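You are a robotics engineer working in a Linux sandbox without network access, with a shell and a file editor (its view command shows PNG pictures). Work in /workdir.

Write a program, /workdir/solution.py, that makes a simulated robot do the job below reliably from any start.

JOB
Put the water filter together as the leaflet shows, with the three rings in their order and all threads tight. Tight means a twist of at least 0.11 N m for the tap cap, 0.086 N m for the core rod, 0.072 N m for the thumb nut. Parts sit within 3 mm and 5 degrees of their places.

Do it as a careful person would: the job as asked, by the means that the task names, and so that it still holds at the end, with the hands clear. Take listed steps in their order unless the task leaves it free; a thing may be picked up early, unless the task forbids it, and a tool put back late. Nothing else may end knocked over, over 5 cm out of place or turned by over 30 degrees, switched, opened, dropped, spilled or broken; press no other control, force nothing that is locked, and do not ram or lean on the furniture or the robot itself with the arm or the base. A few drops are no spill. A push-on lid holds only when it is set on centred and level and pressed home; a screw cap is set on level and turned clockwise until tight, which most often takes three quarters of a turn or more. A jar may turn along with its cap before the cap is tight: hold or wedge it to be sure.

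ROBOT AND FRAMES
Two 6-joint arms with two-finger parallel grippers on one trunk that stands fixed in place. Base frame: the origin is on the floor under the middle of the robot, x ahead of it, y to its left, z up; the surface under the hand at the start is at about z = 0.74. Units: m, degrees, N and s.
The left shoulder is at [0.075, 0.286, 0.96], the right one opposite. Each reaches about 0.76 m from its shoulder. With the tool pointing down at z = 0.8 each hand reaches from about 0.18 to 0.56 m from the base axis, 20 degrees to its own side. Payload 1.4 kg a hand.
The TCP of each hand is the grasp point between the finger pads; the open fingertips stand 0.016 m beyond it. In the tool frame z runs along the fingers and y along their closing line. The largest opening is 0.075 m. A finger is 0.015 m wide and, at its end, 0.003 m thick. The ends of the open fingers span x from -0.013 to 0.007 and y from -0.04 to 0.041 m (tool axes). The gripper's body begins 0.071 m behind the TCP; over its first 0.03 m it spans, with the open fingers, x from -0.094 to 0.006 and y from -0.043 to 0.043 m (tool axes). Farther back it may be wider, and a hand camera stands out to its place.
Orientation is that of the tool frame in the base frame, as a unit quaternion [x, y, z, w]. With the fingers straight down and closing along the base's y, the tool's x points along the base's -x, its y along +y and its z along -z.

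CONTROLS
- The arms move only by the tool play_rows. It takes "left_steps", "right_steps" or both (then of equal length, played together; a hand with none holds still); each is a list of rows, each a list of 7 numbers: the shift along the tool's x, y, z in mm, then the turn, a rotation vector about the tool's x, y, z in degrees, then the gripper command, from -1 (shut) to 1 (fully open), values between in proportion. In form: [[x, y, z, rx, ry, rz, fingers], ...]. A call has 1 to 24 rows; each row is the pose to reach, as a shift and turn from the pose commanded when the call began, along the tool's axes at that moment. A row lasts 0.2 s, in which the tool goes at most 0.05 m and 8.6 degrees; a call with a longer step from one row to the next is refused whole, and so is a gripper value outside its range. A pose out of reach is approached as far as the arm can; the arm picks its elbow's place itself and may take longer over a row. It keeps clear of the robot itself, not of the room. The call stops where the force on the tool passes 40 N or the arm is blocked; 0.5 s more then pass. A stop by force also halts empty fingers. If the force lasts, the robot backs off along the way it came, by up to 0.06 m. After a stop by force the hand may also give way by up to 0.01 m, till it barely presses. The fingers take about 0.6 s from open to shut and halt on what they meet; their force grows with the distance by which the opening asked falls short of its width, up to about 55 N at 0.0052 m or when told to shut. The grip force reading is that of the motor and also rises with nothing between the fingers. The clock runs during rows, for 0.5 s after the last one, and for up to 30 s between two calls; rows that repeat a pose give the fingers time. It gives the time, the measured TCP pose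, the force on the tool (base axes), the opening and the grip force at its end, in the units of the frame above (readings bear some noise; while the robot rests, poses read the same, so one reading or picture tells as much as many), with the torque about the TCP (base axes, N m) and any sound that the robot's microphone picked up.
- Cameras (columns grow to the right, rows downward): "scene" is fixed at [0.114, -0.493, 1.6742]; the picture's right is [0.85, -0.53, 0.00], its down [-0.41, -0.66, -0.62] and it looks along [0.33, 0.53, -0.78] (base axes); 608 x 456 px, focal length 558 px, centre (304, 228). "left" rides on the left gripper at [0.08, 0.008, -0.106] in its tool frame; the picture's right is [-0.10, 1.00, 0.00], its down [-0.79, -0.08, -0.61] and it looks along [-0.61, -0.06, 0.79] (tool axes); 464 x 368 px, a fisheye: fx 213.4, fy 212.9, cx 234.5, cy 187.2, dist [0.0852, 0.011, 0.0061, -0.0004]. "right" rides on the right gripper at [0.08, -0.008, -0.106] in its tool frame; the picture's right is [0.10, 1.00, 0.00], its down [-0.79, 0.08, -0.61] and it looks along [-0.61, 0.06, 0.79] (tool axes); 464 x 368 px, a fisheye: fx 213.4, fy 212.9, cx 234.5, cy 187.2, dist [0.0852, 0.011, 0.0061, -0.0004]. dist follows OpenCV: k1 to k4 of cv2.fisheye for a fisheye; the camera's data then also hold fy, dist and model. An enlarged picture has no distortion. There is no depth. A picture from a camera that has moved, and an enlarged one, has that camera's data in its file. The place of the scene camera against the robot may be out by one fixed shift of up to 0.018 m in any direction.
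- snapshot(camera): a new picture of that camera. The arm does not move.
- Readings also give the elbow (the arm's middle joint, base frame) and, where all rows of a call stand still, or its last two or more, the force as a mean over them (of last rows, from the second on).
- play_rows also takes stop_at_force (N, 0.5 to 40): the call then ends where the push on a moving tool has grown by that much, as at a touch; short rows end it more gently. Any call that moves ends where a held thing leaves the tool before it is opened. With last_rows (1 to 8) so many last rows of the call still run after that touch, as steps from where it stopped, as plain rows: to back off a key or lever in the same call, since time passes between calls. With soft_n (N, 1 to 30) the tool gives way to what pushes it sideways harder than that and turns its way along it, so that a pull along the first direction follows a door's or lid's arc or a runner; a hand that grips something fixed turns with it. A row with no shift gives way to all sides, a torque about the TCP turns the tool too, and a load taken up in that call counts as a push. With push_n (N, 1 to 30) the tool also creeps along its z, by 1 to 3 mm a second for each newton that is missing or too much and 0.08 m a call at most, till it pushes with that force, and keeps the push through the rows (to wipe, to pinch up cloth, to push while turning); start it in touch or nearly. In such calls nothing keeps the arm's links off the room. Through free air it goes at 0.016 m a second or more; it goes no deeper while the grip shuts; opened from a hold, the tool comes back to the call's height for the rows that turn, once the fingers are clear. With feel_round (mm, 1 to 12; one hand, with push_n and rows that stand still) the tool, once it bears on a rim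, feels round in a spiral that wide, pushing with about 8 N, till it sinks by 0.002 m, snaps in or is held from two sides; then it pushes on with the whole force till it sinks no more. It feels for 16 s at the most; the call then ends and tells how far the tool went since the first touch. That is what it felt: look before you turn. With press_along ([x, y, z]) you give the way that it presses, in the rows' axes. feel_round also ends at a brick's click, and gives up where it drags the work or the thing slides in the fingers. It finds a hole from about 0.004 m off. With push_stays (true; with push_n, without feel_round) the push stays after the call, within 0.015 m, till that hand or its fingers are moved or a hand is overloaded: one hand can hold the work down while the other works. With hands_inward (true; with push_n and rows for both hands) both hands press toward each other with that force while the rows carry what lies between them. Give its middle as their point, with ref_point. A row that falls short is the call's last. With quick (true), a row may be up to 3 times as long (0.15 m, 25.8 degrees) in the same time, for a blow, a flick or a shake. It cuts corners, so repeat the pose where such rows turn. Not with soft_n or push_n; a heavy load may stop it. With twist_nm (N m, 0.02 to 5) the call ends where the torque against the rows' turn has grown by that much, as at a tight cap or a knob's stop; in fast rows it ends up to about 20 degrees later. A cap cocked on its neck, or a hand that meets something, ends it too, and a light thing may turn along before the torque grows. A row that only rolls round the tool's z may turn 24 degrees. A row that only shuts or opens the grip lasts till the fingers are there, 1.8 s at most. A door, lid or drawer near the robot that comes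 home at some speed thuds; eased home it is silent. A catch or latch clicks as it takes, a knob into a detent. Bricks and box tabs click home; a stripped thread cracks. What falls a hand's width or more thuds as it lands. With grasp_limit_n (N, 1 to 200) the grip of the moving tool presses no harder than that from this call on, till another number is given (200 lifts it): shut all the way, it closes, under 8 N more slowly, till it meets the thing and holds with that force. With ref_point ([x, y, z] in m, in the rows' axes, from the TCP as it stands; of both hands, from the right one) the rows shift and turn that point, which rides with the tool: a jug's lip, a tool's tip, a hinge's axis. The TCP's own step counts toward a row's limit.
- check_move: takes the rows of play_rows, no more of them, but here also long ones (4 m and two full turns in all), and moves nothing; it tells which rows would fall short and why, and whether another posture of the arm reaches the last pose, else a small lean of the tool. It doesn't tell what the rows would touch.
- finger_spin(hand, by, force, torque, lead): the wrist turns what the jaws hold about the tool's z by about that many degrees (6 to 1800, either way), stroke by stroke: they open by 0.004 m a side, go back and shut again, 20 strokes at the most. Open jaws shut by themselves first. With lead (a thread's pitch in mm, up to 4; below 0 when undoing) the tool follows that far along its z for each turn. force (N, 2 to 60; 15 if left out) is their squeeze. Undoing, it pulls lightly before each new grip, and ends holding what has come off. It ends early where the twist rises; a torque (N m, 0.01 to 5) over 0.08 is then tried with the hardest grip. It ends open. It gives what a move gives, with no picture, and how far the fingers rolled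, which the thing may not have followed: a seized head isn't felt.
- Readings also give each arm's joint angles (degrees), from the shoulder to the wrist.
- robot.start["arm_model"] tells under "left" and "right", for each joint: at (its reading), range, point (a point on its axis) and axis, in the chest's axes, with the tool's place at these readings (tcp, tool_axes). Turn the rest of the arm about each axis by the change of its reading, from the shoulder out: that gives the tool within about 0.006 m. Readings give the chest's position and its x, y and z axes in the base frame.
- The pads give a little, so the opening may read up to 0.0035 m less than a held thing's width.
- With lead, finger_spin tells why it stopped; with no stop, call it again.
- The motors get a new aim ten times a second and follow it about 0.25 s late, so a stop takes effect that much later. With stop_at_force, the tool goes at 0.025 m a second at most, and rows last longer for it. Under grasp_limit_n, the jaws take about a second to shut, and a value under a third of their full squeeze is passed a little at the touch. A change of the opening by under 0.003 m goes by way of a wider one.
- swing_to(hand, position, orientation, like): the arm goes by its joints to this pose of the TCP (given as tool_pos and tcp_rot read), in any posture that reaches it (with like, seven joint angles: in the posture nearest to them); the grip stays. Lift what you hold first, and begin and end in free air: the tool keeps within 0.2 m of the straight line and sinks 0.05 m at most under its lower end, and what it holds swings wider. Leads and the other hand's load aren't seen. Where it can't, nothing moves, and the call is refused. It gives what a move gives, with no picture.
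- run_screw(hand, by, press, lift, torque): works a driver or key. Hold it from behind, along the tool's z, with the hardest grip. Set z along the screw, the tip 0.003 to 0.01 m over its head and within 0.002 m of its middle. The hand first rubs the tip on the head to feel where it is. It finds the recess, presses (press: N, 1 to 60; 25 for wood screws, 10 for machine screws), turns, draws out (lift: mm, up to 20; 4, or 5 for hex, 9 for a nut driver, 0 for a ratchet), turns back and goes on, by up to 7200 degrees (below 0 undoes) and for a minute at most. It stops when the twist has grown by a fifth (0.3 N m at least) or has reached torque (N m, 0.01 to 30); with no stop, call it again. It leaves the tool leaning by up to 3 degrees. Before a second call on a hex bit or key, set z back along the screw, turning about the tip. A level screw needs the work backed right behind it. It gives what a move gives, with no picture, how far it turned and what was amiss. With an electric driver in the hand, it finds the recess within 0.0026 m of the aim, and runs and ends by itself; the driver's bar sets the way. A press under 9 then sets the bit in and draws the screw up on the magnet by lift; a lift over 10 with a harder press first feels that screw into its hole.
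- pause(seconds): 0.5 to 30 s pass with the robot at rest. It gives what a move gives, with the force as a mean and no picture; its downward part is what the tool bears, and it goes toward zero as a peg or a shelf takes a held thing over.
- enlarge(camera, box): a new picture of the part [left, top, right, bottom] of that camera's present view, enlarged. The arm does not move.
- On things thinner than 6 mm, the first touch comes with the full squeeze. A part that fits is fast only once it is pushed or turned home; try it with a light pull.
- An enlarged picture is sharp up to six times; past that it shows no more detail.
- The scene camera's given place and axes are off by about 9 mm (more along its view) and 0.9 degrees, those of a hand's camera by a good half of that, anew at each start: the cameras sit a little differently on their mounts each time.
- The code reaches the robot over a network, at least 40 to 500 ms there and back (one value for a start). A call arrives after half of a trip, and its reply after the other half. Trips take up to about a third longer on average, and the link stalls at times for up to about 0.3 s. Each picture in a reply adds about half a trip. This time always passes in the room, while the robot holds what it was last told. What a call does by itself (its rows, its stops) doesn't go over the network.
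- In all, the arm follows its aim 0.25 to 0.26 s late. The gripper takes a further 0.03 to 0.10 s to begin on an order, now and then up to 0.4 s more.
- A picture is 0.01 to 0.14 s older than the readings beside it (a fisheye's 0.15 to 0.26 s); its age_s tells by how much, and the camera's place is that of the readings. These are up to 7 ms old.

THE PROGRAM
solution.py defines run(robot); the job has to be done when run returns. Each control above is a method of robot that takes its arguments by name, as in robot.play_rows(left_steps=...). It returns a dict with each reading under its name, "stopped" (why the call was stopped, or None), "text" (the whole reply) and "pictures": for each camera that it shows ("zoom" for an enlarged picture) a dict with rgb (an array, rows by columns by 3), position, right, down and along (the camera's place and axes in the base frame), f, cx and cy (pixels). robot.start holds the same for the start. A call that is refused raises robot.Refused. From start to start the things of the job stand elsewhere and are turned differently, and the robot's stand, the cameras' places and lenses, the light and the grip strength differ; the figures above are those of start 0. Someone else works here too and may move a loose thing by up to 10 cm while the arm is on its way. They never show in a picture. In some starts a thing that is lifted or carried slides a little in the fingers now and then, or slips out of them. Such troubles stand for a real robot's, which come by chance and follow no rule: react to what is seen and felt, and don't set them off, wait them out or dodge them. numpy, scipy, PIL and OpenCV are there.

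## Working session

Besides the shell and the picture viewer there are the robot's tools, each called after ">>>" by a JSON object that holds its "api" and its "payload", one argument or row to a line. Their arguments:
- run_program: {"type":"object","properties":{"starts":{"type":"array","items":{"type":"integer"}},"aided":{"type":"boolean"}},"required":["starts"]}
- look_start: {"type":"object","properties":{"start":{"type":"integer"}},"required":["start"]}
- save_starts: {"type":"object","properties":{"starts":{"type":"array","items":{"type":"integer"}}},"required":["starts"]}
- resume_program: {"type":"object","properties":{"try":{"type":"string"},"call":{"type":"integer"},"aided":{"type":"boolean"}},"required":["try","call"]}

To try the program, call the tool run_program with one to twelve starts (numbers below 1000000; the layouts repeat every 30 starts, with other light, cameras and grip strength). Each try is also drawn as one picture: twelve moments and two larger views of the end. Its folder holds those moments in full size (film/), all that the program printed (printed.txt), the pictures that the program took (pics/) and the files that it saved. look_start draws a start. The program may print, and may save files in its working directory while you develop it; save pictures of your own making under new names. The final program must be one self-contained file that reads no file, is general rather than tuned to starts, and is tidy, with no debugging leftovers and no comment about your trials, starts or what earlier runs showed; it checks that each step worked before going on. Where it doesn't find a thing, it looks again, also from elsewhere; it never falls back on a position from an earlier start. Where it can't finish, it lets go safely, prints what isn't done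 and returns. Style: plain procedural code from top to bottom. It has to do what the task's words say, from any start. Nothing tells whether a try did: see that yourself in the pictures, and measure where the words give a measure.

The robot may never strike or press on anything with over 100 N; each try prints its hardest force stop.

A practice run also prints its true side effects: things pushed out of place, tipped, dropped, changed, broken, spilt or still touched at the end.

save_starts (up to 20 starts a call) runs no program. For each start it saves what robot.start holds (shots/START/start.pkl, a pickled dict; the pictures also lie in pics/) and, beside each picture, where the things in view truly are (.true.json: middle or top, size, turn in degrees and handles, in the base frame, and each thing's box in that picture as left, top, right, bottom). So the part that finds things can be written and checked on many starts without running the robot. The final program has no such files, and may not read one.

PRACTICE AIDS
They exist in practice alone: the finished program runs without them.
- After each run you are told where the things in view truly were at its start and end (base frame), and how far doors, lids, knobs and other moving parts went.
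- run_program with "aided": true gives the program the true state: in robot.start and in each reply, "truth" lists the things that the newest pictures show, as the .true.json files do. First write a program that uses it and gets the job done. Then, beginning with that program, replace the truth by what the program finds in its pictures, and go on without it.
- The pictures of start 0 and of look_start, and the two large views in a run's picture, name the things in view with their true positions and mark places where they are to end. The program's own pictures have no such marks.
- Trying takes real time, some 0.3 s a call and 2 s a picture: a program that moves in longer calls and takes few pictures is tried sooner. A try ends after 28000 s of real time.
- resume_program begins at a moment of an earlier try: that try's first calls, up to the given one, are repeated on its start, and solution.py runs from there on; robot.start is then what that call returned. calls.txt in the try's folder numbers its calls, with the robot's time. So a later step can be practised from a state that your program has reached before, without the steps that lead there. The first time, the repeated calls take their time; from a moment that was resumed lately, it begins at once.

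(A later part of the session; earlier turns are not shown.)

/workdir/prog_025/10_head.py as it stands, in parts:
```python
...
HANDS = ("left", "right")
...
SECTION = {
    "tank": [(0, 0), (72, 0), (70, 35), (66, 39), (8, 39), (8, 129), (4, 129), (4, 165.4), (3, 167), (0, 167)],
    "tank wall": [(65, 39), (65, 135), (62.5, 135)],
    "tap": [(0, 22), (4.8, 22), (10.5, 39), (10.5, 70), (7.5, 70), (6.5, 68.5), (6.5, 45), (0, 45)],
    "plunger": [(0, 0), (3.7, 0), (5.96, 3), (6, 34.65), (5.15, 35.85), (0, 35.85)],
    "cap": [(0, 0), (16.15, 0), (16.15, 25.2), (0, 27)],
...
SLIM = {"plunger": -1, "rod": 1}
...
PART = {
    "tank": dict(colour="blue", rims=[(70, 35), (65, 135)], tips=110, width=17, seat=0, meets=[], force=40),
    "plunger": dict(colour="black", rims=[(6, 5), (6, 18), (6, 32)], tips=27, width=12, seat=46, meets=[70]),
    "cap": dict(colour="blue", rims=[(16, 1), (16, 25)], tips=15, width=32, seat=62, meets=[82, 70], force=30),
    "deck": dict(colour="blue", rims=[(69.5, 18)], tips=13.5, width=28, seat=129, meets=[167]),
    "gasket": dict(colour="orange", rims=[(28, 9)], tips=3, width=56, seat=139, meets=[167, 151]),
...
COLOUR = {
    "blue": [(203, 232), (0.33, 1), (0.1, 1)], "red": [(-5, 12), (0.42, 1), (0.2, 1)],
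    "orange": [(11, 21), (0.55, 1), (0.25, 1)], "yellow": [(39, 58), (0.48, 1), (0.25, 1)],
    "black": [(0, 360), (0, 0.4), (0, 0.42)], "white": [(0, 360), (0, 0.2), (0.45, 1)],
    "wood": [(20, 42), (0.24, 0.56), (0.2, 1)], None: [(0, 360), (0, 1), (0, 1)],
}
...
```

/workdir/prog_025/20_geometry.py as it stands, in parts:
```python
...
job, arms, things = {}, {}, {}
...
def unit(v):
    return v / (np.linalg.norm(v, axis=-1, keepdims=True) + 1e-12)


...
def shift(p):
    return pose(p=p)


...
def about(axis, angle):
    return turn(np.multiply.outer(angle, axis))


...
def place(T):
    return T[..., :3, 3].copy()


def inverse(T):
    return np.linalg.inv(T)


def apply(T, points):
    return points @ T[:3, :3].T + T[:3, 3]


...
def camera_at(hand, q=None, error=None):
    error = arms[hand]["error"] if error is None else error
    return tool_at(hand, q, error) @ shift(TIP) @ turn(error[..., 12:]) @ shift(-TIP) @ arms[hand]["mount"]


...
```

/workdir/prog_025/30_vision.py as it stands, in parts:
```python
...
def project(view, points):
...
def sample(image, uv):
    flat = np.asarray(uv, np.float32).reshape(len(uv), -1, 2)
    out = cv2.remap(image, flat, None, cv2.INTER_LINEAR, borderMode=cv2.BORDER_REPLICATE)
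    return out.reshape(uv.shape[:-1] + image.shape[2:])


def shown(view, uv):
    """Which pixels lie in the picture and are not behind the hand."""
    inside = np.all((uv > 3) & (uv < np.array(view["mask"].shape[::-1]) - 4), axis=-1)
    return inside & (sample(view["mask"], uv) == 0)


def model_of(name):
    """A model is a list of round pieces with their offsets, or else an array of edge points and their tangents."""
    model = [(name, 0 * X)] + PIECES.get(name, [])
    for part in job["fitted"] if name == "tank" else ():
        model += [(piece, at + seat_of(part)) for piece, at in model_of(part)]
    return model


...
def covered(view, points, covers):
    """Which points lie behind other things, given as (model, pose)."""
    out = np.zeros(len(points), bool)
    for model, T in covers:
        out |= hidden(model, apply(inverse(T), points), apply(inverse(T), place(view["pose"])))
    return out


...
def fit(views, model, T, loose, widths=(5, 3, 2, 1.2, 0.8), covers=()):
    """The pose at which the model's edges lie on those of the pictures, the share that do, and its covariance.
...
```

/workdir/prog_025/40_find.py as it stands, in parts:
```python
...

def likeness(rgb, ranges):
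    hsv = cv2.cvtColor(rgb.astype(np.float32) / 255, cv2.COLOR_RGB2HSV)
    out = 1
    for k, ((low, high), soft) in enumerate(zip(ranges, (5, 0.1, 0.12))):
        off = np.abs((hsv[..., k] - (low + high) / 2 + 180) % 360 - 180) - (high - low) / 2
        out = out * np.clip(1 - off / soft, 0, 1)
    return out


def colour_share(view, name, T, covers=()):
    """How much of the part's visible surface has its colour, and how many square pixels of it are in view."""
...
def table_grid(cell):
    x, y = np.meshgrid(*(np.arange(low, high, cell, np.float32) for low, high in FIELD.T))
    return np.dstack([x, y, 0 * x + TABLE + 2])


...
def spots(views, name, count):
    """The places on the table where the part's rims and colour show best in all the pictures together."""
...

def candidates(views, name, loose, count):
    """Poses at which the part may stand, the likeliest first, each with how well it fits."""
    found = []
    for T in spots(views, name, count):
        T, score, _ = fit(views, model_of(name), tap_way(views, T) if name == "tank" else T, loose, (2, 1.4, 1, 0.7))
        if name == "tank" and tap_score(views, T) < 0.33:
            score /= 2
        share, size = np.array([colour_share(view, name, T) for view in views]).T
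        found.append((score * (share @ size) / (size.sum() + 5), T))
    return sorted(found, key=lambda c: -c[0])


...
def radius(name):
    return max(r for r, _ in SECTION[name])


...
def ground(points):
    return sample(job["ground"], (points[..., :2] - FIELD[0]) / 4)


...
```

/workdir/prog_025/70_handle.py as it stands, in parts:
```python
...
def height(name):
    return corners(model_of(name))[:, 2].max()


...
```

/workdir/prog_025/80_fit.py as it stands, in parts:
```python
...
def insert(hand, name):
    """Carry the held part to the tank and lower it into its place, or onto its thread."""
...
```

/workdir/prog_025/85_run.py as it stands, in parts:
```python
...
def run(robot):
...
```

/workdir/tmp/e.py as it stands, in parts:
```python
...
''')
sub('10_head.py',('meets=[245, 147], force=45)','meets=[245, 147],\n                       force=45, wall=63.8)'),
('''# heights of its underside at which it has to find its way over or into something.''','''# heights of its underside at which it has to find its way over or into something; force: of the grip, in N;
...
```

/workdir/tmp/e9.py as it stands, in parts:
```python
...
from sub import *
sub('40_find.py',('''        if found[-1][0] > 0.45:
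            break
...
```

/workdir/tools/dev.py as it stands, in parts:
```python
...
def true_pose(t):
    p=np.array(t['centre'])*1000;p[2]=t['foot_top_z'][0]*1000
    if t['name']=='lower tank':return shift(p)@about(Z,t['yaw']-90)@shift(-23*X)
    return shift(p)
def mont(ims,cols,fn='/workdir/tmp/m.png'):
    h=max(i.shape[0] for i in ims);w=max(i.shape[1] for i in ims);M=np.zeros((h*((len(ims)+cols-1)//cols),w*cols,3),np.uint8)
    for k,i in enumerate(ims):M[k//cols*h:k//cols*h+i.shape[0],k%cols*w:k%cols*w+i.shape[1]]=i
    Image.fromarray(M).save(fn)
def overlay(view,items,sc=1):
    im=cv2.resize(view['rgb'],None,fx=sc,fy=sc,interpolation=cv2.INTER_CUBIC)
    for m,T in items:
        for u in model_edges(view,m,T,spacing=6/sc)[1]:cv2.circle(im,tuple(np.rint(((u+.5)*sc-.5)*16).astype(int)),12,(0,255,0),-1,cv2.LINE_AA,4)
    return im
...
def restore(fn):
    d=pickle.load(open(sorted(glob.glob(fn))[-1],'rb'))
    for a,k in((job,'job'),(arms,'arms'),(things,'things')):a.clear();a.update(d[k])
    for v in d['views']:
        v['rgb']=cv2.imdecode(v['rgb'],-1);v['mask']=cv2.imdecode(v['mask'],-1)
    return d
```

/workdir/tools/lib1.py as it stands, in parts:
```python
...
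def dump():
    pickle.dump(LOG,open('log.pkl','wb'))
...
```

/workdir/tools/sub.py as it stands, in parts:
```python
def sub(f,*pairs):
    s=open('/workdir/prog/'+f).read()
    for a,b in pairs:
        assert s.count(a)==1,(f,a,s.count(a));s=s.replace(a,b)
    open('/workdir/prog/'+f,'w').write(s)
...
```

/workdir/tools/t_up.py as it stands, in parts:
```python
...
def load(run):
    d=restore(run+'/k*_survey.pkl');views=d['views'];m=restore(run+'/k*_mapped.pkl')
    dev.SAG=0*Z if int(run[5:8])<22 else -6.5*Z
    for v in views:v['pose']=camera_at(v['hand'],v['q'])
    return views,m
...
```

```bash
cd /workdir && cat > tools/colours.py <<'E'
# per view and part: colours of the true part -> tmp/colours.pkl
from dev import *
import dev
dev.log=lambda *a:0
from multiprocessing import Pool
def pix(view,name,T,covers):
    s, around = np.array(SECTION[name], float), about(Z, np.arange(0, 360, 15))[:, :3, 0]
    points, areas = [], []
    for (r0, z0), (r1, z1) in zip(s, s[1:]):
        for r, z in np.linspace((r0, z0), (r1, z1), 7)[1::2]:
            points.append(r * around + z * Z);areas.append(((z1 - z0) * around - (r1 - r0) * Z) * r * np.radians(15) / 3)
    points, eye = np.vstack(points), apply(inverse(T), place(view["pose"]))
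    size = (np.vstack(areas) * unit(eye - points)).sum(1) * view["f"][0] ** 2 / ((eye - points) ** 2).sum(1)
    uv = project(view, apply(T, points))
    size = np.maximum(size, 0) * shown(view, uv) * ~covered(view, apply(T, points), [(model_of(name), T), *covers])
    return sample(view["rgb"], uv[None])[0][size>0],size[size>0]
def one(run):
    try:m=restore(run+'/k*_mapped.pkl')
    except Exception:return []
    if not m.get('truth') or len(m['truth'])<14:return []
    A={h:dict(a) for h,a in arms.items()};G=job['ground'];P={n:t['pose'] for n,t in things.items() if t['state']=='loose'}
    TT={n:true_pose(m['truth'][n]) for n in PART};off=np.median([place(P[n])-place(TT[n]) for n in P],0)
    for n in PART:
        if n not in P or np.linalg.norm(place(P[n])-place(TT[n])-off)>15:P[n]=shift(off)@TT[n]
    d=restore(run+'/k*_survey.pkl');arms.update(A);job['ground']=G;out=[]
    for k,v in enumerate(d['views']):
        v['pose']=camera_at(v['hand'],v['q']);g=table_grid(12).reshape(-1,3);g=g[ground(g)>25];uv=project(v,g);ok=shown(v,uv)&(np.linalg.norm(g-place(v['pose']),axis=1)<550)
        wood=np.median(sample(v['rgb'],uv[ok][None])[0],0) if ok.sum()>10 else np.full(3,np.nan)
        own=cv2.erode(v['mask'],np.ones((15,15)))>0;fing=np.median(v['rgb'][own],0)
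        for n in PART:
            if PART[n]['colour']:
                c,s=pix(v,n,P[n],[(model_of(o),P[o]) for o in P if o!=n])
                if s.sum()>60:out.append(dict(run=run,k=k,name=n,c=c,s=s,wood=wood,fing=fing,mean=v['rgb'].mean((0,1))))
    return out
if __name__=='__main__':
    R=sum(Pool(2).map(one,sorted(glob.glob('runs/02*_start*'))),[]);pickle.dump(R,open('tmp/colours.pkl','wb'));print(len(R),len({r['run'] for r in R}))
E
time python tools/colours.py; python -c "import matplotlib; print(matplotlib.__version__)"
```

```text
9346 72
real	0m37.543s
user	1m12.420s
sys	0m0.403s
Traceback (most recent call last):
  File "<string>", line 1, in <module>
    import matplotlib; print(matplotlib.__version__)
    ^^^^^^^^^^^^^^^^^
ModuleNotFoundError: No module named 'matplotlib'
```

>>> {"api": "save_starts", "payload": {
  "starts": [180,181,182,183,184,185,186,187,188,189,190,191,192,193,194,195,196,197,198,199]
}}

```text
shots/180: start.pkl, pics/000_scene.true.json, pics/000_right.true.json, pics/000_left.true.json
shots/181: start.pkl, pics/000_scene.true.json, pics/000_right.true.json, pics/000_left.true.json
shots/182: start.pkl, pics/000_scene.true.json, pics/000_right.true.json, pics/000_left.true.json
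shots/183: start.pkl, pics/000_scene.true.json, pics/000_right.true.json, pics/000_left.true.json
shots/184: start.pkl, pics/000_scene.true.json, pics/000_right.true.json, pics/000_left.true.json
shots/185: start.pkl, pics/000_scene.true.json, pics/000_right.true.json, pics/000_left.true.json
shots/186: start.pkl, pics/000_scene.true.json, pics/000_right.true.json, pics/000_left.true.json
shots/187: start.pkl, pics/000_scene.true.json, pics/000_right.true.json, pics/000_left.true.json
shots/188: start.pkl, pics/000_scene.true.json, pics/000_right.true.json, pics/000_left.true.json
shots/189: start.pkl, pics/000_scene.true.json, pics/000_right.true.json, pics/000_left.true.json
shots/190: start.pkl, pics/000_scene.true.json, pics/000_right.true.json, pics/000_left.true.json
shots/191: start.pkl, pics/000_scene.true.json, pics/000_right.true.json, pics/000_left.true.json
shots/192: start.pkl, pics/000_scene.true.json, pics/000_right.true.json, pics/000_left.true.json
shots/193: start.pkl, pics/000_scene.true.json, pics/000_right.true.json, pics/000_left.true.json
shots/194: start.pkl, pics/000_scene.true.json, pics/000_right.true.json, pics/000_left.true.json
shots/195: start.pkl, pics/000_scene.true.json, pics/000_right.true.json, pics/000_left.true.json
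shots/196: start.pkl, pics/000_scene.true.json, pics/000_right.true.json, pics/000_left.true.json
shots/197: start.pkl, pics/000_scene.true.json, pics/000_right.true.json, pics/000_left.true.json
shots/198: start.pkl, pics/000_scene.true.json, pics/000_right.true.json, pics/000_left.true.json
shots/199: start.pkl, pics/000_scene.true.json, pics/000_right.true.json, pics/000_left.true.json
```

>>> {"api": "save_starts", "payload": {
  "starts": [210,211,212,213,214,215,216,217,218,219,220,221,222,223,224,225,226,227,228,229]
}}

```text
shots/210: start.pkl, pics/000_scene.true.json, pics/000_right.true.json, pics/000_left.true.json
shots/211: start.pkl, pics/000_scene.true.json, pics/000_right.true.json, pics/000_left.true.json
shots/212: start.pkl, pics/000_scene.true.json, pics/000_right.true.json, pics/000_left.true.json
shots/213: start.pkl, pics/000_scene.true.json, pics/000_right.true.json, pics/000_left.true.json
shots/214: start.pkl, pics/000_scene.true.json, pics/000_right.true.json, pics/000_left.true.json
shots/215: start.pkl, pics/000_scene.true.json, pics/000_right.true.json, pics/000_left.true.json
shots/216: start.pkl, pics/000_scene.true.json, pics/000_right.true.json, pics/000_left.true.json
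shots/217: start.pkl, pics/000_scene.true.json, pics/000_right.true.json, pics/000_left.true.json
shots/218: start.pkl, pics/000_scene.true.json, pics/000_right.true.json, pics/000_left.true.json
shots/219: start.pkl, pics/000_scene.true.json, pics/000_right.true.json, pics/000_left.true.json
shots/220: start.pkl, pics/000_scene.true.json, pics/000_right.true.json, pics/000_left.true.json
shots/221: start.pkl, pics/000_scene.true.json, pics/000_right.true.json, pics/000_left.true.json
shots/222: start.pkl, pics/000_scene.true.json, pics/000_right.true.json, pics/000_left.true.json
shots/223: start.pkl, pics/000_scene.true.json, pics/000_right.true.json, pics/000_left.true.json
shots/224: start.pkl, pics/000_scene.true.json, pics/000_right.true.json, pics/000_left.true.json
shots/225: start.pkl, pics/000_scene.true.json, pics/000_right.true.json, pics/000_left.true.json
shots/226: start.pkl, pics/000_scene.true.json, pics/000_right.true.json, pics/000_left.true.json
shots/227: start.pkl, pics/000_scene.true.json, pics/000_right.true.json, pics/000_left.true.json
shots/228: start.pkl, pics/000_scene.true.json, pics/000_right.true.json, pics/000_left.true.json
shots/229: start.pkl, pics/000_scene.true.json, pics/000_right.true.json, pics/000_left.true.json
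```

>>> {"api": "save_starts", "payload": {
  "starts": [240,241,242,243,244,245,246,247,248,249,250,251,252,253,254,255,256,257,121,106]
}}

```text
shots/240: start.pkl, pics/000_scene.true.json, pics/000_right.true.json, pics/000_left.true.json
shots/241: start.pkl, pics/000_scene.true.json, pics/000_right.true.json, pics/000_left.true.json
shots/242: start.pkl, pics/000_scene.true.json, pics/000_right.true.json, pics/000_left.true.json
shots/243: start.pkl, pics/000_scene.true.json, pics/000_right.true.json, pics/000_left.true.json
shots/244: start.pkl, pics/000_scene.true.json, pics/000_right.true.json, pics/000_left.true.json
shots/245: start.pkl, pics/000_scene.true.json, pics/000_right.true.json, pics/000_left.true.json
shots/246: start.pkl, pics/000_scene.true.json, pics/000_right.true.json, pics/000_left.true.json
shots/247: start.pkl, pics/000_scene.true.json, pics/000_right.true.json, pics/000_left.true.json
shots/248: start.pkl, pics/000_scene.true.json, pics/000_right.true.json, pics/000_left.true.json
shots/249: start.pkl, pics/000_scene.true.json, pics/000_right.true.json, pics/000_left.true.json
shots/250: start.pkl, pics/000_scene.true.json, pics/000_right.true.json, pics/000_left.true.json
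shots/251: start.pkl, pics/000_scene.true.json, pics/000_right.true.json, pics/000_left.true.json
shots/252: start.pkl, pics/000_scene.true.json, pics/000_right.true.json, pics/000_left.true.json
shots/253: start.pkl, pics/000_scene.true.json, pics/000_right.true.json, pics/000_left.true.json
shots/254: start.pkl, pics/000_scene.true.json, pics/000_right.true.json, pics/000_left.true.json
shots/255: start.pkl, pics/000_scene.true.json, pics/000_right.true.json, pics/000_left.true.json
shots/256: start.pkl, pics/000_scene.true.json, pics/000_right.true.json, pics/000_left.true.json
shots/257: start.pkl, pics/000_scene.true.json, pics/000_right.true.json, pics/000_left.true.json
shots/121: start.pkl, pics/000_scene.true.json, pics/000_right.true.json, pics/000_left.true.json
shots/106: start.pkl, pics/000_scene.true.json, pics/000_right.true.json, pics/000_left.true.json
```

```bash
cd /workdir; cat > tmp/t8.py <<'E'
import sys;sys.path.insert(0,'tools')
from dev import *
L=[]
for d in glob.glob('shots/*'):
    for h in HANDS:
        im=np.array(Image.open(f'{d}/pics/000_{h}.png').convert('RGB'));hsv=cv2.cvtColor(im.astype(np.float32)/255,cv2.COLOR_RGB2HSV)
        w=(hsv[...,0]>18)&(hsv[...,0]<45)&(hsv[...,1]>.2)&(hsv[...,1]<.6)&(hsv[...,2]>.3)
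        L.append((np.median(hsv[w][:,2]),d[6:],h,im,im.mean(),np.median(im[290:350,200:260])))
L.sort(key=lambda l:l[0]);R=[l for l in L if l[2]=='right']
print([(l[1],round(float(l[0]),2),round(l[4]),round(l[5])) for l in R])
ims=[]
for l in R[:5]+R[-5:]+[l for l in L if l[2]=='left'][-5:]:
    i=cv2.resize(l[3],None,fx=.65,fy=.65,interpolation=cv2.INTER_AREA);cv2.putText(i,l[1]+l[2],(3,12),0,.4,(255,0,255),1);ims.append(i)
mont(ims,5)
E
python tmp/t8.py
```

```text
[('106', 0.42, 81, 30), ('219', 0.5, 94, 39), ('10', 0.51, 107, 45), ('251', 0.51, 104, 35), ('214', 0.52, 124, 52), ('161', 0.53, 104, 40), ('3', 0.53, 107, 47), ('165', 0.54, 103, 39), ('195', 0.55, 97, 38), ('156', 0.56, 106, 46), ('6', 0.56, 108, 44), ('4', 0.57, 114, 50), ('155', 0.57, 108, 48), ('16', 0.57, 111, 43), ('14', 0.58, 123, 55), ('185', 0.58, 121, 47), ('241', 0.58, 115, 48), ('223', 0.59, 107, 45), ('196', 0.59, 109, 43), ('158', 0.6, 114, 47), ('2', 0.6, 110, 44), ('212', 0.6, 115, 46), ('180', 0.61, 119, 53), ('252', 0.62, 108, 43), ('222', 0.62, 111, 41), ('169', 0.62, 122, 47), ('152', 0.62, 118, 46), ('247', 0.62, 111, 42), ('248', 0.63, 108, 43), ('243', 0.63, 118, 54), ('225', 0.63, 120, 45), ('19', 0.63, 119, 43), ('189', 0.64, 123, 55), ('13', 0.64, 123, 54), ('18', 0.64, 123, 56), ('1', 0.64, 115, 46), ('245', 0.64, 115, 49), ('199', 0.64, 117, 48), ('198', 0.64, 123, 59), ('210', 0.65, 121, 49), ('240', 0.65, 114, 45), ('211', 0.65, 122, 56), ('227', 0.66, 123, 52), ('164', 0.66, 112, 47), ('188', 0.66, 126, 54), ('194', 0.66, 130, 49), ('160', 0.66, 131, 53), ('256', 0.67, 126, 49), ('218', 0.67, 125, 65), ('192', 0.67, 120, 52), ('244', 0.67, 132, 60), ('215', 0.67, 135, 62), ('242', 0.67, 124, 47), ('184', 0.68, 133, 53), ('159', 0.68, 119, 53), ('183', 0.68, 121, 56), ('190',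 0.69, 136, 59), ('182', 0.69, 127, 46), ('166', 0.69, 127, 48), ('255', 0.69, 132, 53), ('9', 0.69, 126, 54), ('229', 0.69, 130, 51), ('257', 0.69, 123, 52), ('246', 0.69, 135, 55), ('8', 0.69, 126, 55), ('5', 0.69, 140, 65), ('163', 0.69, 132, 51), ('153', 0.7, 125, 55), ('154', 0.71, 137, 55), ('168', 0.71, 122, 42), ('228', 0.71, 136, 69), ('15', 0.72, 125, 52), ('193', 0.72, 141, 64), ('7', 0.73, 136, 58), ('191', 0.73, 137, 54), ('224', 0.73, 134, 59), ('17', 0.73, 139, 59), ('221', 0.73, 139, 51), ('249', 0.73, 126, 56), ('150', 0.73, 136, 56), ('250', 0.73, 136, 55), ('186', 0.73, 135, 54), ('213', 0.74, 136, 53), ('253', 0.74, 131, 50), ('11', 0.74, 140, 50), ('226', 0.74, 138, 54), ('197', 0.74, 138, 57), ('220', 0.75, 143, 64), ('167', 0.75, 133, 53), ('187', 0.76, 135, 58), ('0', 0.76, 139, 56), ('12', 0.76, 133, 53), ('181', 0.76, 137, 57), ('254', 0.77, 141, 61), ('162', 0.78, 145, 58), ('217', 0.78, 139, 70), ('216', 0.81, 156, 69), ('151', 0.82, 148, 66), ('157', 0.84, 157, 70), ('121', 0.84, 157, 66)]
```

View /workdir/tmp/m.png

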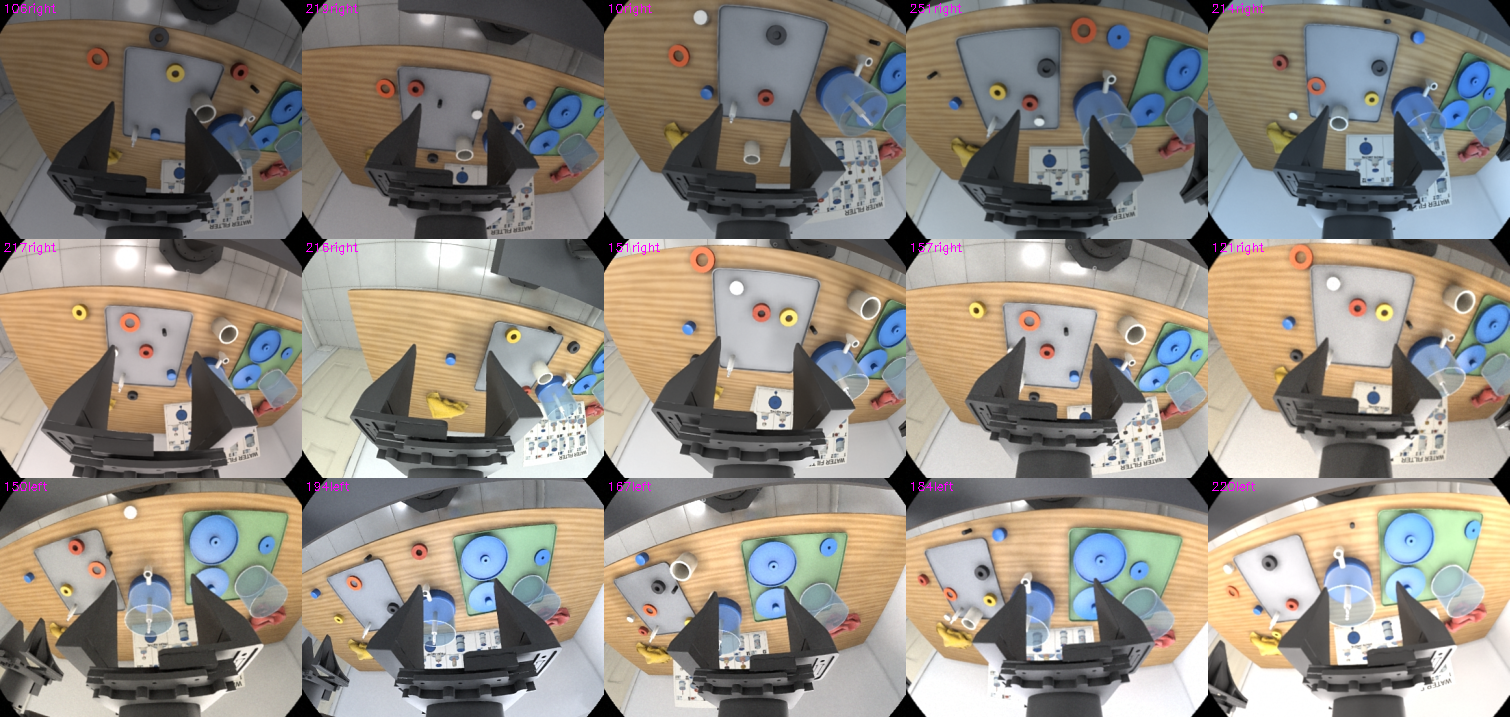

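```bash
cd /workdir && cat > tmp/t9.py <<'E'
import sys;sys.path.insert(0,'tools')
from dev import *
R=pickle.load(open('tmp/colours.pkl','rb'))
def wq(x,w,q):
    i=np.argsort(x);c=np.cumsum(w[i]);return x[i][np.searchsorted(c,np.array(q)*c[-1])]
for n in PART:
    rs=[r for r in R if r['name']==n]
    if not rs:continue
    M=[];S={}
    for r in rs:
        hsv=cv2.cvtColor(r['c'][None].astype(np.float32)/255,cv2.COLOR_RGB2HSV)[0];hsv[:,0]=(hsv[:,0]+30)%360-30
        sh=likeness(r['c'][None],COLOUR[PART[n]['colour']])[0]@r['s']/r['s'].sum()
        M.append([wq(hsv[:,k],r['s'],.5) for k in range(3)]+[sh]);S.setdefault(r['run'][9:],[]).append((sh,r['s'].sum()))
    M=np.array(M);q=[.5,3,50,97,99.5]
    w=sorted((round(float(np.average([a for a,b in v],weights=[b for a,b in v])),2),k[5:]) for k,v in S.items())[:4]
    print(f'{n:12}',*[np.percentile(M[:,k],q).round(0 if k==0 else 2) for k in range(4)],w)
W=np.array([r['wood'] for r in R if r['wood'][0]==r['wood'][0]]);h=cv2.cvtColor(W[None].astype(np.float32)/255,cv2.COLOR_RGB2HSV)[0]
print('wood',*[np.percentile(h[:,k],q).round(2) for k in range(3)])
for run in('runs/025_start121','runs/024_start106','runs/025_start120','runs/025_start135'):
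    d={r['k']:(round(r['fing'].mean()),round(r['mean'].mean()),r['wood'][0]) for r in R if r['run']==run};print(run,[tuple(map(float,v)) for v in d.values()][-10:])
E
python tmp/t9.py
```

```text
tank         [115. 216. 218. 224. 242.] [0.13 0.3  0.43 0.52 0.59] [0.25 0.31 0.61 0.82 0.93] [0.   0.51 0.84 0.96 1.  ] [(0.76, '10'), (0.78, '129'), (0.78, '13'), (0.79, '14')]
plunger      [ 26.  30.  37. 220. 224.] [0.05 0.05 0.09 0.38 0.42] [0.09 0.11 0.2  0.37 0.45] [0.45 0.64 0.97 1.   1.  ] [(0.64, '124'), (0.73, '121'), (0.73, '34'), (0.8, '16')]
cap          [209. 214. 217. 220. 222.] [0.25 0.32 0.54 0.61 0.65] [0.29 0.33 0.56 0.96 1.  ] [0.45 0.63 0.88 1.   1.  ] [(0.73, '121'), (0.78, '15'), (0.79, '2'), (0.81, '11')]
deck         [  0. 210. 216. 218. 219.] [0.   0.43 0.58 0.67 0.75] [0.   0.36 0.8  0.99 1.  ] [0.01 0.63 0.98 1.   1.  ] [(0.86, '10'), (0.89, '90'), (0.96, '13'), (0.96, '9')]
gasket       [  0.  10.  15.  21. 212.] [0.1  0.17 0.65 0.7  0.72] [0.   0.49 0.8  1.   1.  ] [0.   0.02 0.92 1.   1.  ] [(0.19, '121'), (0.37, '30'), (0.42, '90'), (0.44, '63')]
rod          [ 30.  37. 150. 205. 210.] [0.01 0.01 0.03 0.17 0.21] [0.4  0.47 0.65 0.86 1.  ] [0.56 0.72 0.98 1.   1.  ] [(0.79, '106'), (0.8, '48'), (0.83, '2'), (0.85, '79')]
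red ring     [  0.   7.   9.  13. 212.] [0.04 0.22 0.56 0.6  0.65] [0.   0.31 0.56 0.87 0.98] [0.   0.22 0.86 0.97 1.  ] [(0.79, '121'), (0.8, '16'), (0.8, '8'), (0.81, '6')]
yellow ring  [  0.  40.  45. 102. 200.] [0.   0.15 0.59 0.63 0.65] [0.   0.37 0.72 0.99 1.  ] [0.   0.   0.88 0.99 1.  ] [(0.3, '121'), (0.5, '63'), (0.63, '123'), (0.63, '30')]
black ring   [ 10.  30. 214. 228. 240.] [0.04 0.05 0.07 0.2  0.29] [0.   0.16 0.27 0.42 0.53] [0.34 0.67 0.99 1.   1.  ] [(0.5, '121'), (0.6, '63'), (0.93, '6'), (0.93, '7')]
sleeve       [ 35.  37.  47. 206. 208.] [0.03 0.04 0.1  0.2  0.28] [0.36 0.4  0.55 0.77 0.95] [0.27 0.49 0.84 1.   1.  ] [(0.56, '48'), (0.59, '79'), (0.61, '106'), (0.66, '1')]
plate        [156. 208. 216. 218. 219.] [0.26 0.38 0.57 0.64 0.66] [0.01 0.53 0.82 0.99 1.  ] [0.3  0.62 0.96 1.   1.  ] [(0.89, '10'), (0.9, '2'), (0.91, '11'), (0.91, '8')]
nut          [ -2.  24. 163. 225. 281.] [0.   0.01 0.04 0.18 0.31] [0.   0.49 0.9  1.   1.  ] [0.01 0.59 0.93 1.   1.  ] [(0.75, '106'), (0.75, '42'), (0.79, '12'), (0.8, '2')]
lid          [206. 210. 217. 218. 219.] [0.33 0.37 0.51 0.63 0.64] [0.5  0.59 0.84 1.   1.  ] [0.73 0.88 0.99 1.   1.  ] [(0.84, '90'), (0.91, '10'), (0.91, '63'), (0.96, '16')]
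wood [ 23.64  26.6   32.63  49.09 102.86] [0.05 0.13 0.36 0.41 0.43] [0.41 0.47 0.62 0.85 0.94]
runs/025_start121 [(75.0, 137.0, 177.0), (92.0, 195.0, 218.0), (95.0, 169.0, 196.0), (81.0, 210.0, 240.0), (84.0, 156.0, 196.0), (77.0, 206.0, 240.0), (90.0, 175.0, 209.0), (87.0, 197.0, 240.0), (93.0, 168.0, 237.0), (90.0, 193.0, 241.0)]
runs/024_start106 [(29.0, 65.0, 93.0), (40.0, 93.0, 121.0), (47.0, 104.0, 123.5), (30.0, 100.0, 123.0), (30.0, 82.0, 110.0), (40.0, 120.0, 151.0), (28.0, 79.0, 95.0), (40.0, 106.0, 138.0), (27.0, 64.0, 92.0), (42.0, 98.0, 138.0)]
runs/025_start120 [(54.0, 110.0, 146.0), (70.0, 158.0, 184.0), (68.0, 144.0, 164.0), (68.0, 173.0, 202.0), (63.0, 142.0, 183.0), (67.0, 170.0, 205.5), (58.0, 141.0, 158.0), (65.0, 157.0, 192.0), (63.0, 131.0, 181.0), (76.0, 171.0, 224.0)]
runs/025_start135 [(51.0, 104.0, 146.0), (59.0, 134.0, 170.0), (47.0, 118.0, 140.0), (49.0, 149.0, 171.0), (51.0, 116.0, 153.0), (48.0, 127.0, 161.0), (46.0, 119.0, 141.0), (51.0, 139.0, 169.0), (55.0, 117.0, 161.0), (76.0, 174.0, 231.0)]
```

```bash
cd /workdir && cat > tools/t_margin.py <<'E'
# t_margin.py GLOB... : true vs best false candidate per part (uses saved calibration) -> also tmp/false.pkl
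from dev import *
import dev
dev.log=lambda *a:0
from multiprocessing import Pool
NS=os.environ.get('NS','').split(',') if os.environ.get('NS') else list(PART)
def setup(run):
    m=restore(run+'/k*_mapped.pkl')
    A={h:dict(a) for h,a in arms.items()};P={n:t['pose'] for n,t in things.items() if t['state']=='loose'};G=job['ground']
    TT={n:true_pose(m['truth'][n]) for n in PART};off=np.median([place(P[n])-place(TT[n]) for n in P],0)
    for n in PART:
        if n not in P or np.linalg.norm(place(P[n])-place(TT[n])-off)>15:P[n]=shift(off)@TT[n]
    d=restore(run+'/k*_survey.pkl');arms.update(A);job['ground']=G
    for h in HANDS:
        vs=[v for v in d['views'] if v['hand']==h];g=float(os.environ.get('GAIN',1))
        if os.environ.get('NORM'):g=np.clip(100/vs[0]['rgb'].mean(),1,1.6)
        for v in vs:v['pose']=camera_at(v['hand'],v['q']);v['rgb']=cv2.transform(v['rgb'],g*np.eye(3));v.pop('soft',0)
    return d['views'],P
def one(run):
    V,P=setup(run);out=[]
    for n in NS:
        C=candidates(V,n,(2,.3,3),16 if n in SLIM else 5)
        t=max([s for s,T in C if np.linalg.norm((place(T)-place(P[n]))[:2])<10],default=0)
        f=max([(s,*place(T).round()) for s,T in C if not any(np.linalg.norm((place(T)-place(P[o]))[:2])<radius(n)+radius(o)-5 for o in P)],default=(0,0,0,0))
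        out.append((run[5:],n,t,*f))
    return out
if __name__=='__main__':
    R=sum(Pool(2).map(one,sorted(sum([glob.glob('runs/'+a) for a in sys.argv[1:]],[]))),[]);pickle.dump(R,open('tmp/false.pkl','wb'))
    for n in NS:
        r=[x for x in R if x[1]==n]
        print(f'{n:12} med {np.median([x[2] for x in r]):.2f} low',*[f'{x[0][9:]}:{x[2]:.2f}' for x in sorted(r,key=lambda x:x[2])[:4]],' | margin',*[f'{x[0][9:]}:{x[2]:.2f}/{x[3]:.2f}({x[4]:.0f},{x[5]:.0f})' for x in sorted(r,key=lambda x:x[2]-x[3])[:4]])
E
time python tools/t_margin.py '02[2345]_*'
```

```text
tank         med 0.45 low 129:0.39 69:0.40 62:0.40 107:0.40  | margin 129:0.39/0.00(0,0) 69:0.40/0.00(0,0) 62:0.40/0.00(0,0) 107:0.40/0.00(0,0)
plunger      med 0.58 low 44:0.00 139:0.00 124:0.39 94:0.47  | margin 44:0.00/0.22(280,156) 139:0.00/0.19(222,268) 124:0.39/0.22(412,409) 47:0.52/0.24(280,111)
cap          med 0.72 low 121:0.62 62:0.64 92:0.66 75:0.67  | margin 121:0.62/0.00(0,0) 62:0.64/0.00(0,0) 92:0.66/0.00(0,0) 75:0.67/0.00(0,0)
deck         med 0.52 low 90:0.43 30:0.46 121:0.46 61:0.46  | margin 90:0.43/0.02(682,54) 70:0.46/0.02(653,21) 30:0.46/0.00(0,0) 121:0.46/0.00(0,0)
gasket       med 0.75 low 121:0.14 30:0.29 90:0.34 63:0.34  | margin 121:0.14/0.01(691,392) 30:0.29/0.00(612,487) 90:0.34/0.01(713,440) 63:0.34/0.00(0,0)
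rod          med 0.51 low 106:0.39 48:0.41 129:0.43 79:0.45  | margin 106:0.39/0.26(740,164) 48:0.41/0.23(668,150) 76:0.45/0.27(743,166) 42:0.45/0.27(665,207)
red ring     med 0.61 low 36:0.47 47:0.49 137:0.50 96:0.50  | margin 96:0.50/0.27(697,478) 36:0.47/0.24(697,474) 137:0.50/0.26(689,429) 47:0.49/0.23(690,428)
yellow ring  med 0.61 low 121:0.19 63:0.37 30:0.44 123:0.45  | margin 121:0.19/0.22(641,-411) 63:0.37/0.26(673,-501) 69:0.47/0.30(679,-649) 123:0.45/0.27(677,-508)
black ring   med 0.61 low 121:0.33 63:0.39 129:0.53 106:0.54  | margin 121:0.33/0.14(158,372) 63:0.39/0.12(172,365) 65:0.59/0.17(157,414) 129:0.53/0.10(217,-80)
sleeve       med 0.52 low 48:0.34 79:0.39 106:0.40 43:0.41  | margin 79:0.39/0.16(674,-39) 106:0.40/0.17(714,203) 43:0.41/0.18(674,-203) 44:0.43/0.19(698,-144)
plate        med 0.71 low 122:0.64 62:0.64 32:0.64 92:0.66  | margin 122:0.64/0.00(0,0) 62:0.64/0.00(0,0) 32:0.64/0.00(0,0) 92:0.66/0.00(0,0)
nut          med 0.62 low 106:0.46 121:0.47 42:0.48 72:0.51  | margin 121:0.47/0.45(658,130) 106:0.46/0.34(732,143) 44:0.52/0.38(708,141) 76:0.52/0.36(723,210)
upper tank   med 0.48 low 62:0.37 121:0.38 122:0.38 103:0.39  | margin 76:0.46/0.13(229,-6) 69:0.48/0.15(340,-287) 106:0.52/0.16(352,386) 62:0.37/0.00(0,0)
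lid          med 0.65 low 90:0.53 62:0.58 92:0.59 70:0.59  | margin 90:0.53/0.00(0,0) 62:0.58/0.00(0,0) 92:0.59/0.00(0,0) 70:0.59/0.00(0,0)
real	7m15.560s
user	14m3.623s
sys	0m13.271s
```

```bash
cd /workdir && grep -E "plunger" runs/025_start139/out.txt runs/022_start44/out.txt | head -12 | cut -c1-150; grep -E "plunger" runs/022_start44/out.txt | head -5 | cut -c1-150; cat > tmp/t10.py <<'E'
import sys;sys.path.insert(0,'tools')
from t_margin import *
ims=[]
for run,n,p in(('runs/025_start121','nut',(658,130)),('runs/022_start44','nut',(708,141)),('runs/025_start139','plunger',None)):
    V,P=setup(run);T=shift([*p,742]) if p else P[n];k=0
    for v in V:
        sh,size=colour_share(v,n,T)
        if size>20 and k<7:
            uv=project(v,place(T));im=overlay(v,[(model_of(n),T)]);im=cv2.getRectSubPix(im,(110,110),tuple(map(float,uv)));im=cv2.resize(im,None,fx=2,fy=2)
            cv2.putText(im,f'{fit([v],model_of(n),T,(.5,.1,1),(1,))[1]:.2f} {sh:.2f} {size:.0f}',(3,12),0,.4,(255,0,255),1);ims.append(im);k+=1
    ims+=[0*ims[0]]*(7-k)
mont(ims,7)
E
python tmp/t10.py
```

```text
runs/025_start139/out.txt:[38 28]    candidate plunger 0.54 [426.2 -24.  740.5]  
runs/025_start139/out.txt:[38 28]    candidate plunger 0.21 [221.9 283.2 742.2]  had
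runs/025_start139/out.txt:[38 28]   grip plunger 3.49 right 23 pitch, yaw, side, ahead 46 70 1 1.31
runs/025_start139/out.txt:[52 78]   grip plunger 3.87 left 31 pitch, yaw, side, ahead 5 -120 1 1.79
runs/025_start139/out.txt:[56 83]   sight plunger [-0.3  1.2  1.8] [ 0.2 -0.2] 0.66 1.0
runs/025_start139/out.txt:[59 88]   shut plunger 10.9 24.1 T [-18.8  58.3   0. ] rel 13 tilt 1 tank [379  79] -10/0
runs/025_start139/out.txt:[64 92]   line up plunger in hand [ 0.6 -0.7 -0.7] [ 0.4 -0.6] 0.72
runs/025_start139/out.txt:[67 93]   line up plunger in hand [-0.  0. -0.] [-0.1  0.6] 0.69
runs/025_start139/out.txt:[75 101]   sits plunger [-0.1 -0.3  0.3] [0.2 0.2] 0.6 0.99 T [-0.4 -0.4 46. ] rel 83 tilt 0 tank [379  79] -10/0
runs/025_start139/out.txt:[75 101] DONE plunger T [-0.4 -0.4 46. ] rel 83 tilt 0 tank [379  79] -10/0
runs/022_start44/out.txt:[38 32]    candidate plunger 0.23 [280.3 154.4 738.8]  
runs/022_start44/out.txt:[53 76]    candidate plunger 0.3 [275.1 156.6 741.9]  had
[38 32]    candidate plunger 0.23 [280.3 154.4 738.8]  
[53 76]    candidate plunger 0.3 [275.1 156.6 741.9]  had
[53 76]    candidate plunger 0.23 [446.1  34.  744.5]  had
[53 76]    candidate plunger 0.22 [265.6 265.9 741.8]  had
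[53 76]    candidate plunger 0.2 [267.6 337.  740.5]  had
```

View /workdir/tmp/m.png

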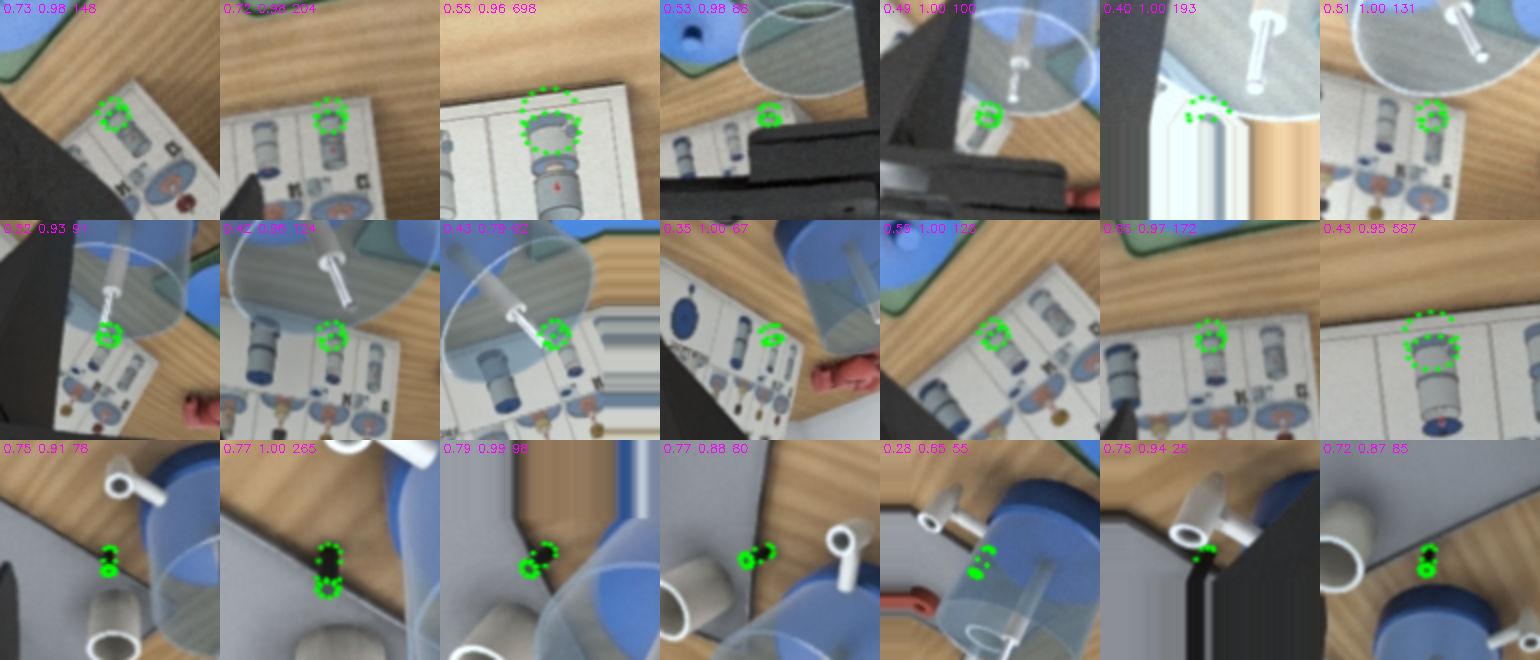

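```bash
cd /workdir && python - <<'E'
import sys;sys.path.insert(0,'tools')
from sub import *
sub('40_find.py',('''def likeness(rgb, ranges):
    hsv = cv2.cvtColor(rgb.astype(np.float32) / 255, cv2.COLOR_RGB2HSV)
''','''def likeness(rgb, ranges):
    """How well each pixel fits these ranges; an overexposed one is taken to be less pale than it looks."""
    hsv = cv2.cvtColor(rgb.astype(np.float32) / 255, cv2.COLOR_RGB2HSV)
    hsv[..., 1] *= 1 + 3 * np.maximum(hsv[..., 2] - 0.87, 0)
'''),('''def candidates(views, name, loose, count):''','''def pale_top(view, name, T):
    """1 where the part's top is as light as what lies round it, 0 where it is clearly darker, like print on paper."""
    ring = about(Z, np.arange(0, 360, 20))[:, :3, 0] * radius(name)
    top, beside = sample(view["rgb"], project(view, apply(T, [0.6 * ring, 1.8 * ring] + height(name) * Z))).min(2)
    return np.interp(np.median(top) / (np.percentile(beside, 75) + 1), [0.75, 0.97], [0, 1])


def candidates(views, name, loose, count):'''),
('''        found.append((score * (share @ size) / (size.sum() + 5), T))
''','''        if name == "nut":
            share *= [pale_top(view, name, T) for view in views]
        found.append((score * (share @ size ** 0.5) / (np.sum(size ** 0.5) + 1), T))
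'''))
sub('10_head.py',('"orange": [(11, 21)','"orange": [(11, 22)'),('(0, 0.4), (0, 0.42)]','(0, 0.4), (0, 0.47)]'))
E
cat > tmp/t11.py <<'E'
import sys;sys.path.insert(0,'tools')
from t_margin import *
def rank(run):
    V,P=setup(run);o=[]
    for n in('plunger','rod','nut'):
        d=[np.linalg.norm((place(T)-place(P[n]))[:2]) for T in spots(V,n,80)];o.append((int(np.argmin(d)),round(min(d))))
    return run[14:],o
if __name__=='__main__':
    R=Pool(2).map(rank,sorted(glob.glob('runs/02[2345]_*')))
    for k in range(3):print(sorted([(*o[k],r) for r,o in R])[-8:],sorted([(o[k][1],r) for r,o in R])[-4:])
E
time NORM=1 NS='gasket,yellow ring,black ring,nut,red ring' python tools/t_margin.py '02[2345]_*'; time NORM=1 python tmp/t11.py
```

```text
gasket       med 0.74 low 121:0.23 30:0.46 90:0.49 96:0.54  | margin 121:0.23/0.02(691,392) 30:0.46/0.01(612,488) 90:0.49/0.01(713,440) 96:0.54/0.01(749,393)
yellow ring  med 0.57 low 121:0.26 69:0.41 129:0.41 107:0.43  | margin 121:0.26/0.22(641,-411) 69:0.41/0.29(700,-544) 129:0.41/0.25(748,-524) 107:0.43/0.26(672,-584)
black ring   med 0.62 low 121:0.48 129:0.52 69:0.54 62:0.55  | margin 121:0.48/0.16(158,415) 65:0.58/0.18(157,414) 129:0.52/0.12(217,-80) 125:0.56/0.14(158,376)
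nut          med 0.60 low 121:0.46 44:0.46 72:0.49 42:0.50  | margin 121:0.46/0.21(237,111) 44:0.46/0.16(199,-430) 72:0.49/0.17(256,156) 94:0.51/0.17(257,-356)
red ring     med 0.59 low 36:0.42 47:0.44 137:0.44 96:0.45  | margin 137:0.44/0.26(689,429) 36:0.42/0.23(697,474) 96:0.45/0.26(697,478) 47:0.44/0.22(690,428)
[(12, 2, '109'), (14, 1, '65'), (14, 2, '124'), (14, 2, '79'), (15, 1, '94'), (22, 1, '139'), (24, 2, '96'), (34, 3, '44')] [(2, '96'), (3, '104'), (3, '137'), (3, '44')]
[(1, 2, '63'), (1, 2, '75'), (2, 2, '109'), (2, 2, '129'), (4, 1, '139'), (4, 2, '79'), (5, 0, '32'), (9, 5, '107')] [(3, '48'), (3, '65'), (3, '76'), (5, '107')]
[(0, 2, '36'), (0, 2, '37'), (0, 2, '42'), (0, 2, '68'), (0, 2, '75'), (0, 2, '76'), (0, 2, '94'), (0, 3, '107')] [(2, '75'), (2, '76'), (2, '94'), (3, '107')]
real	1m39.928s
user	3m13.693s
sys	0m3.462s

real	1m44.030s
user	3m22.347s
sys	0m2.952s
```

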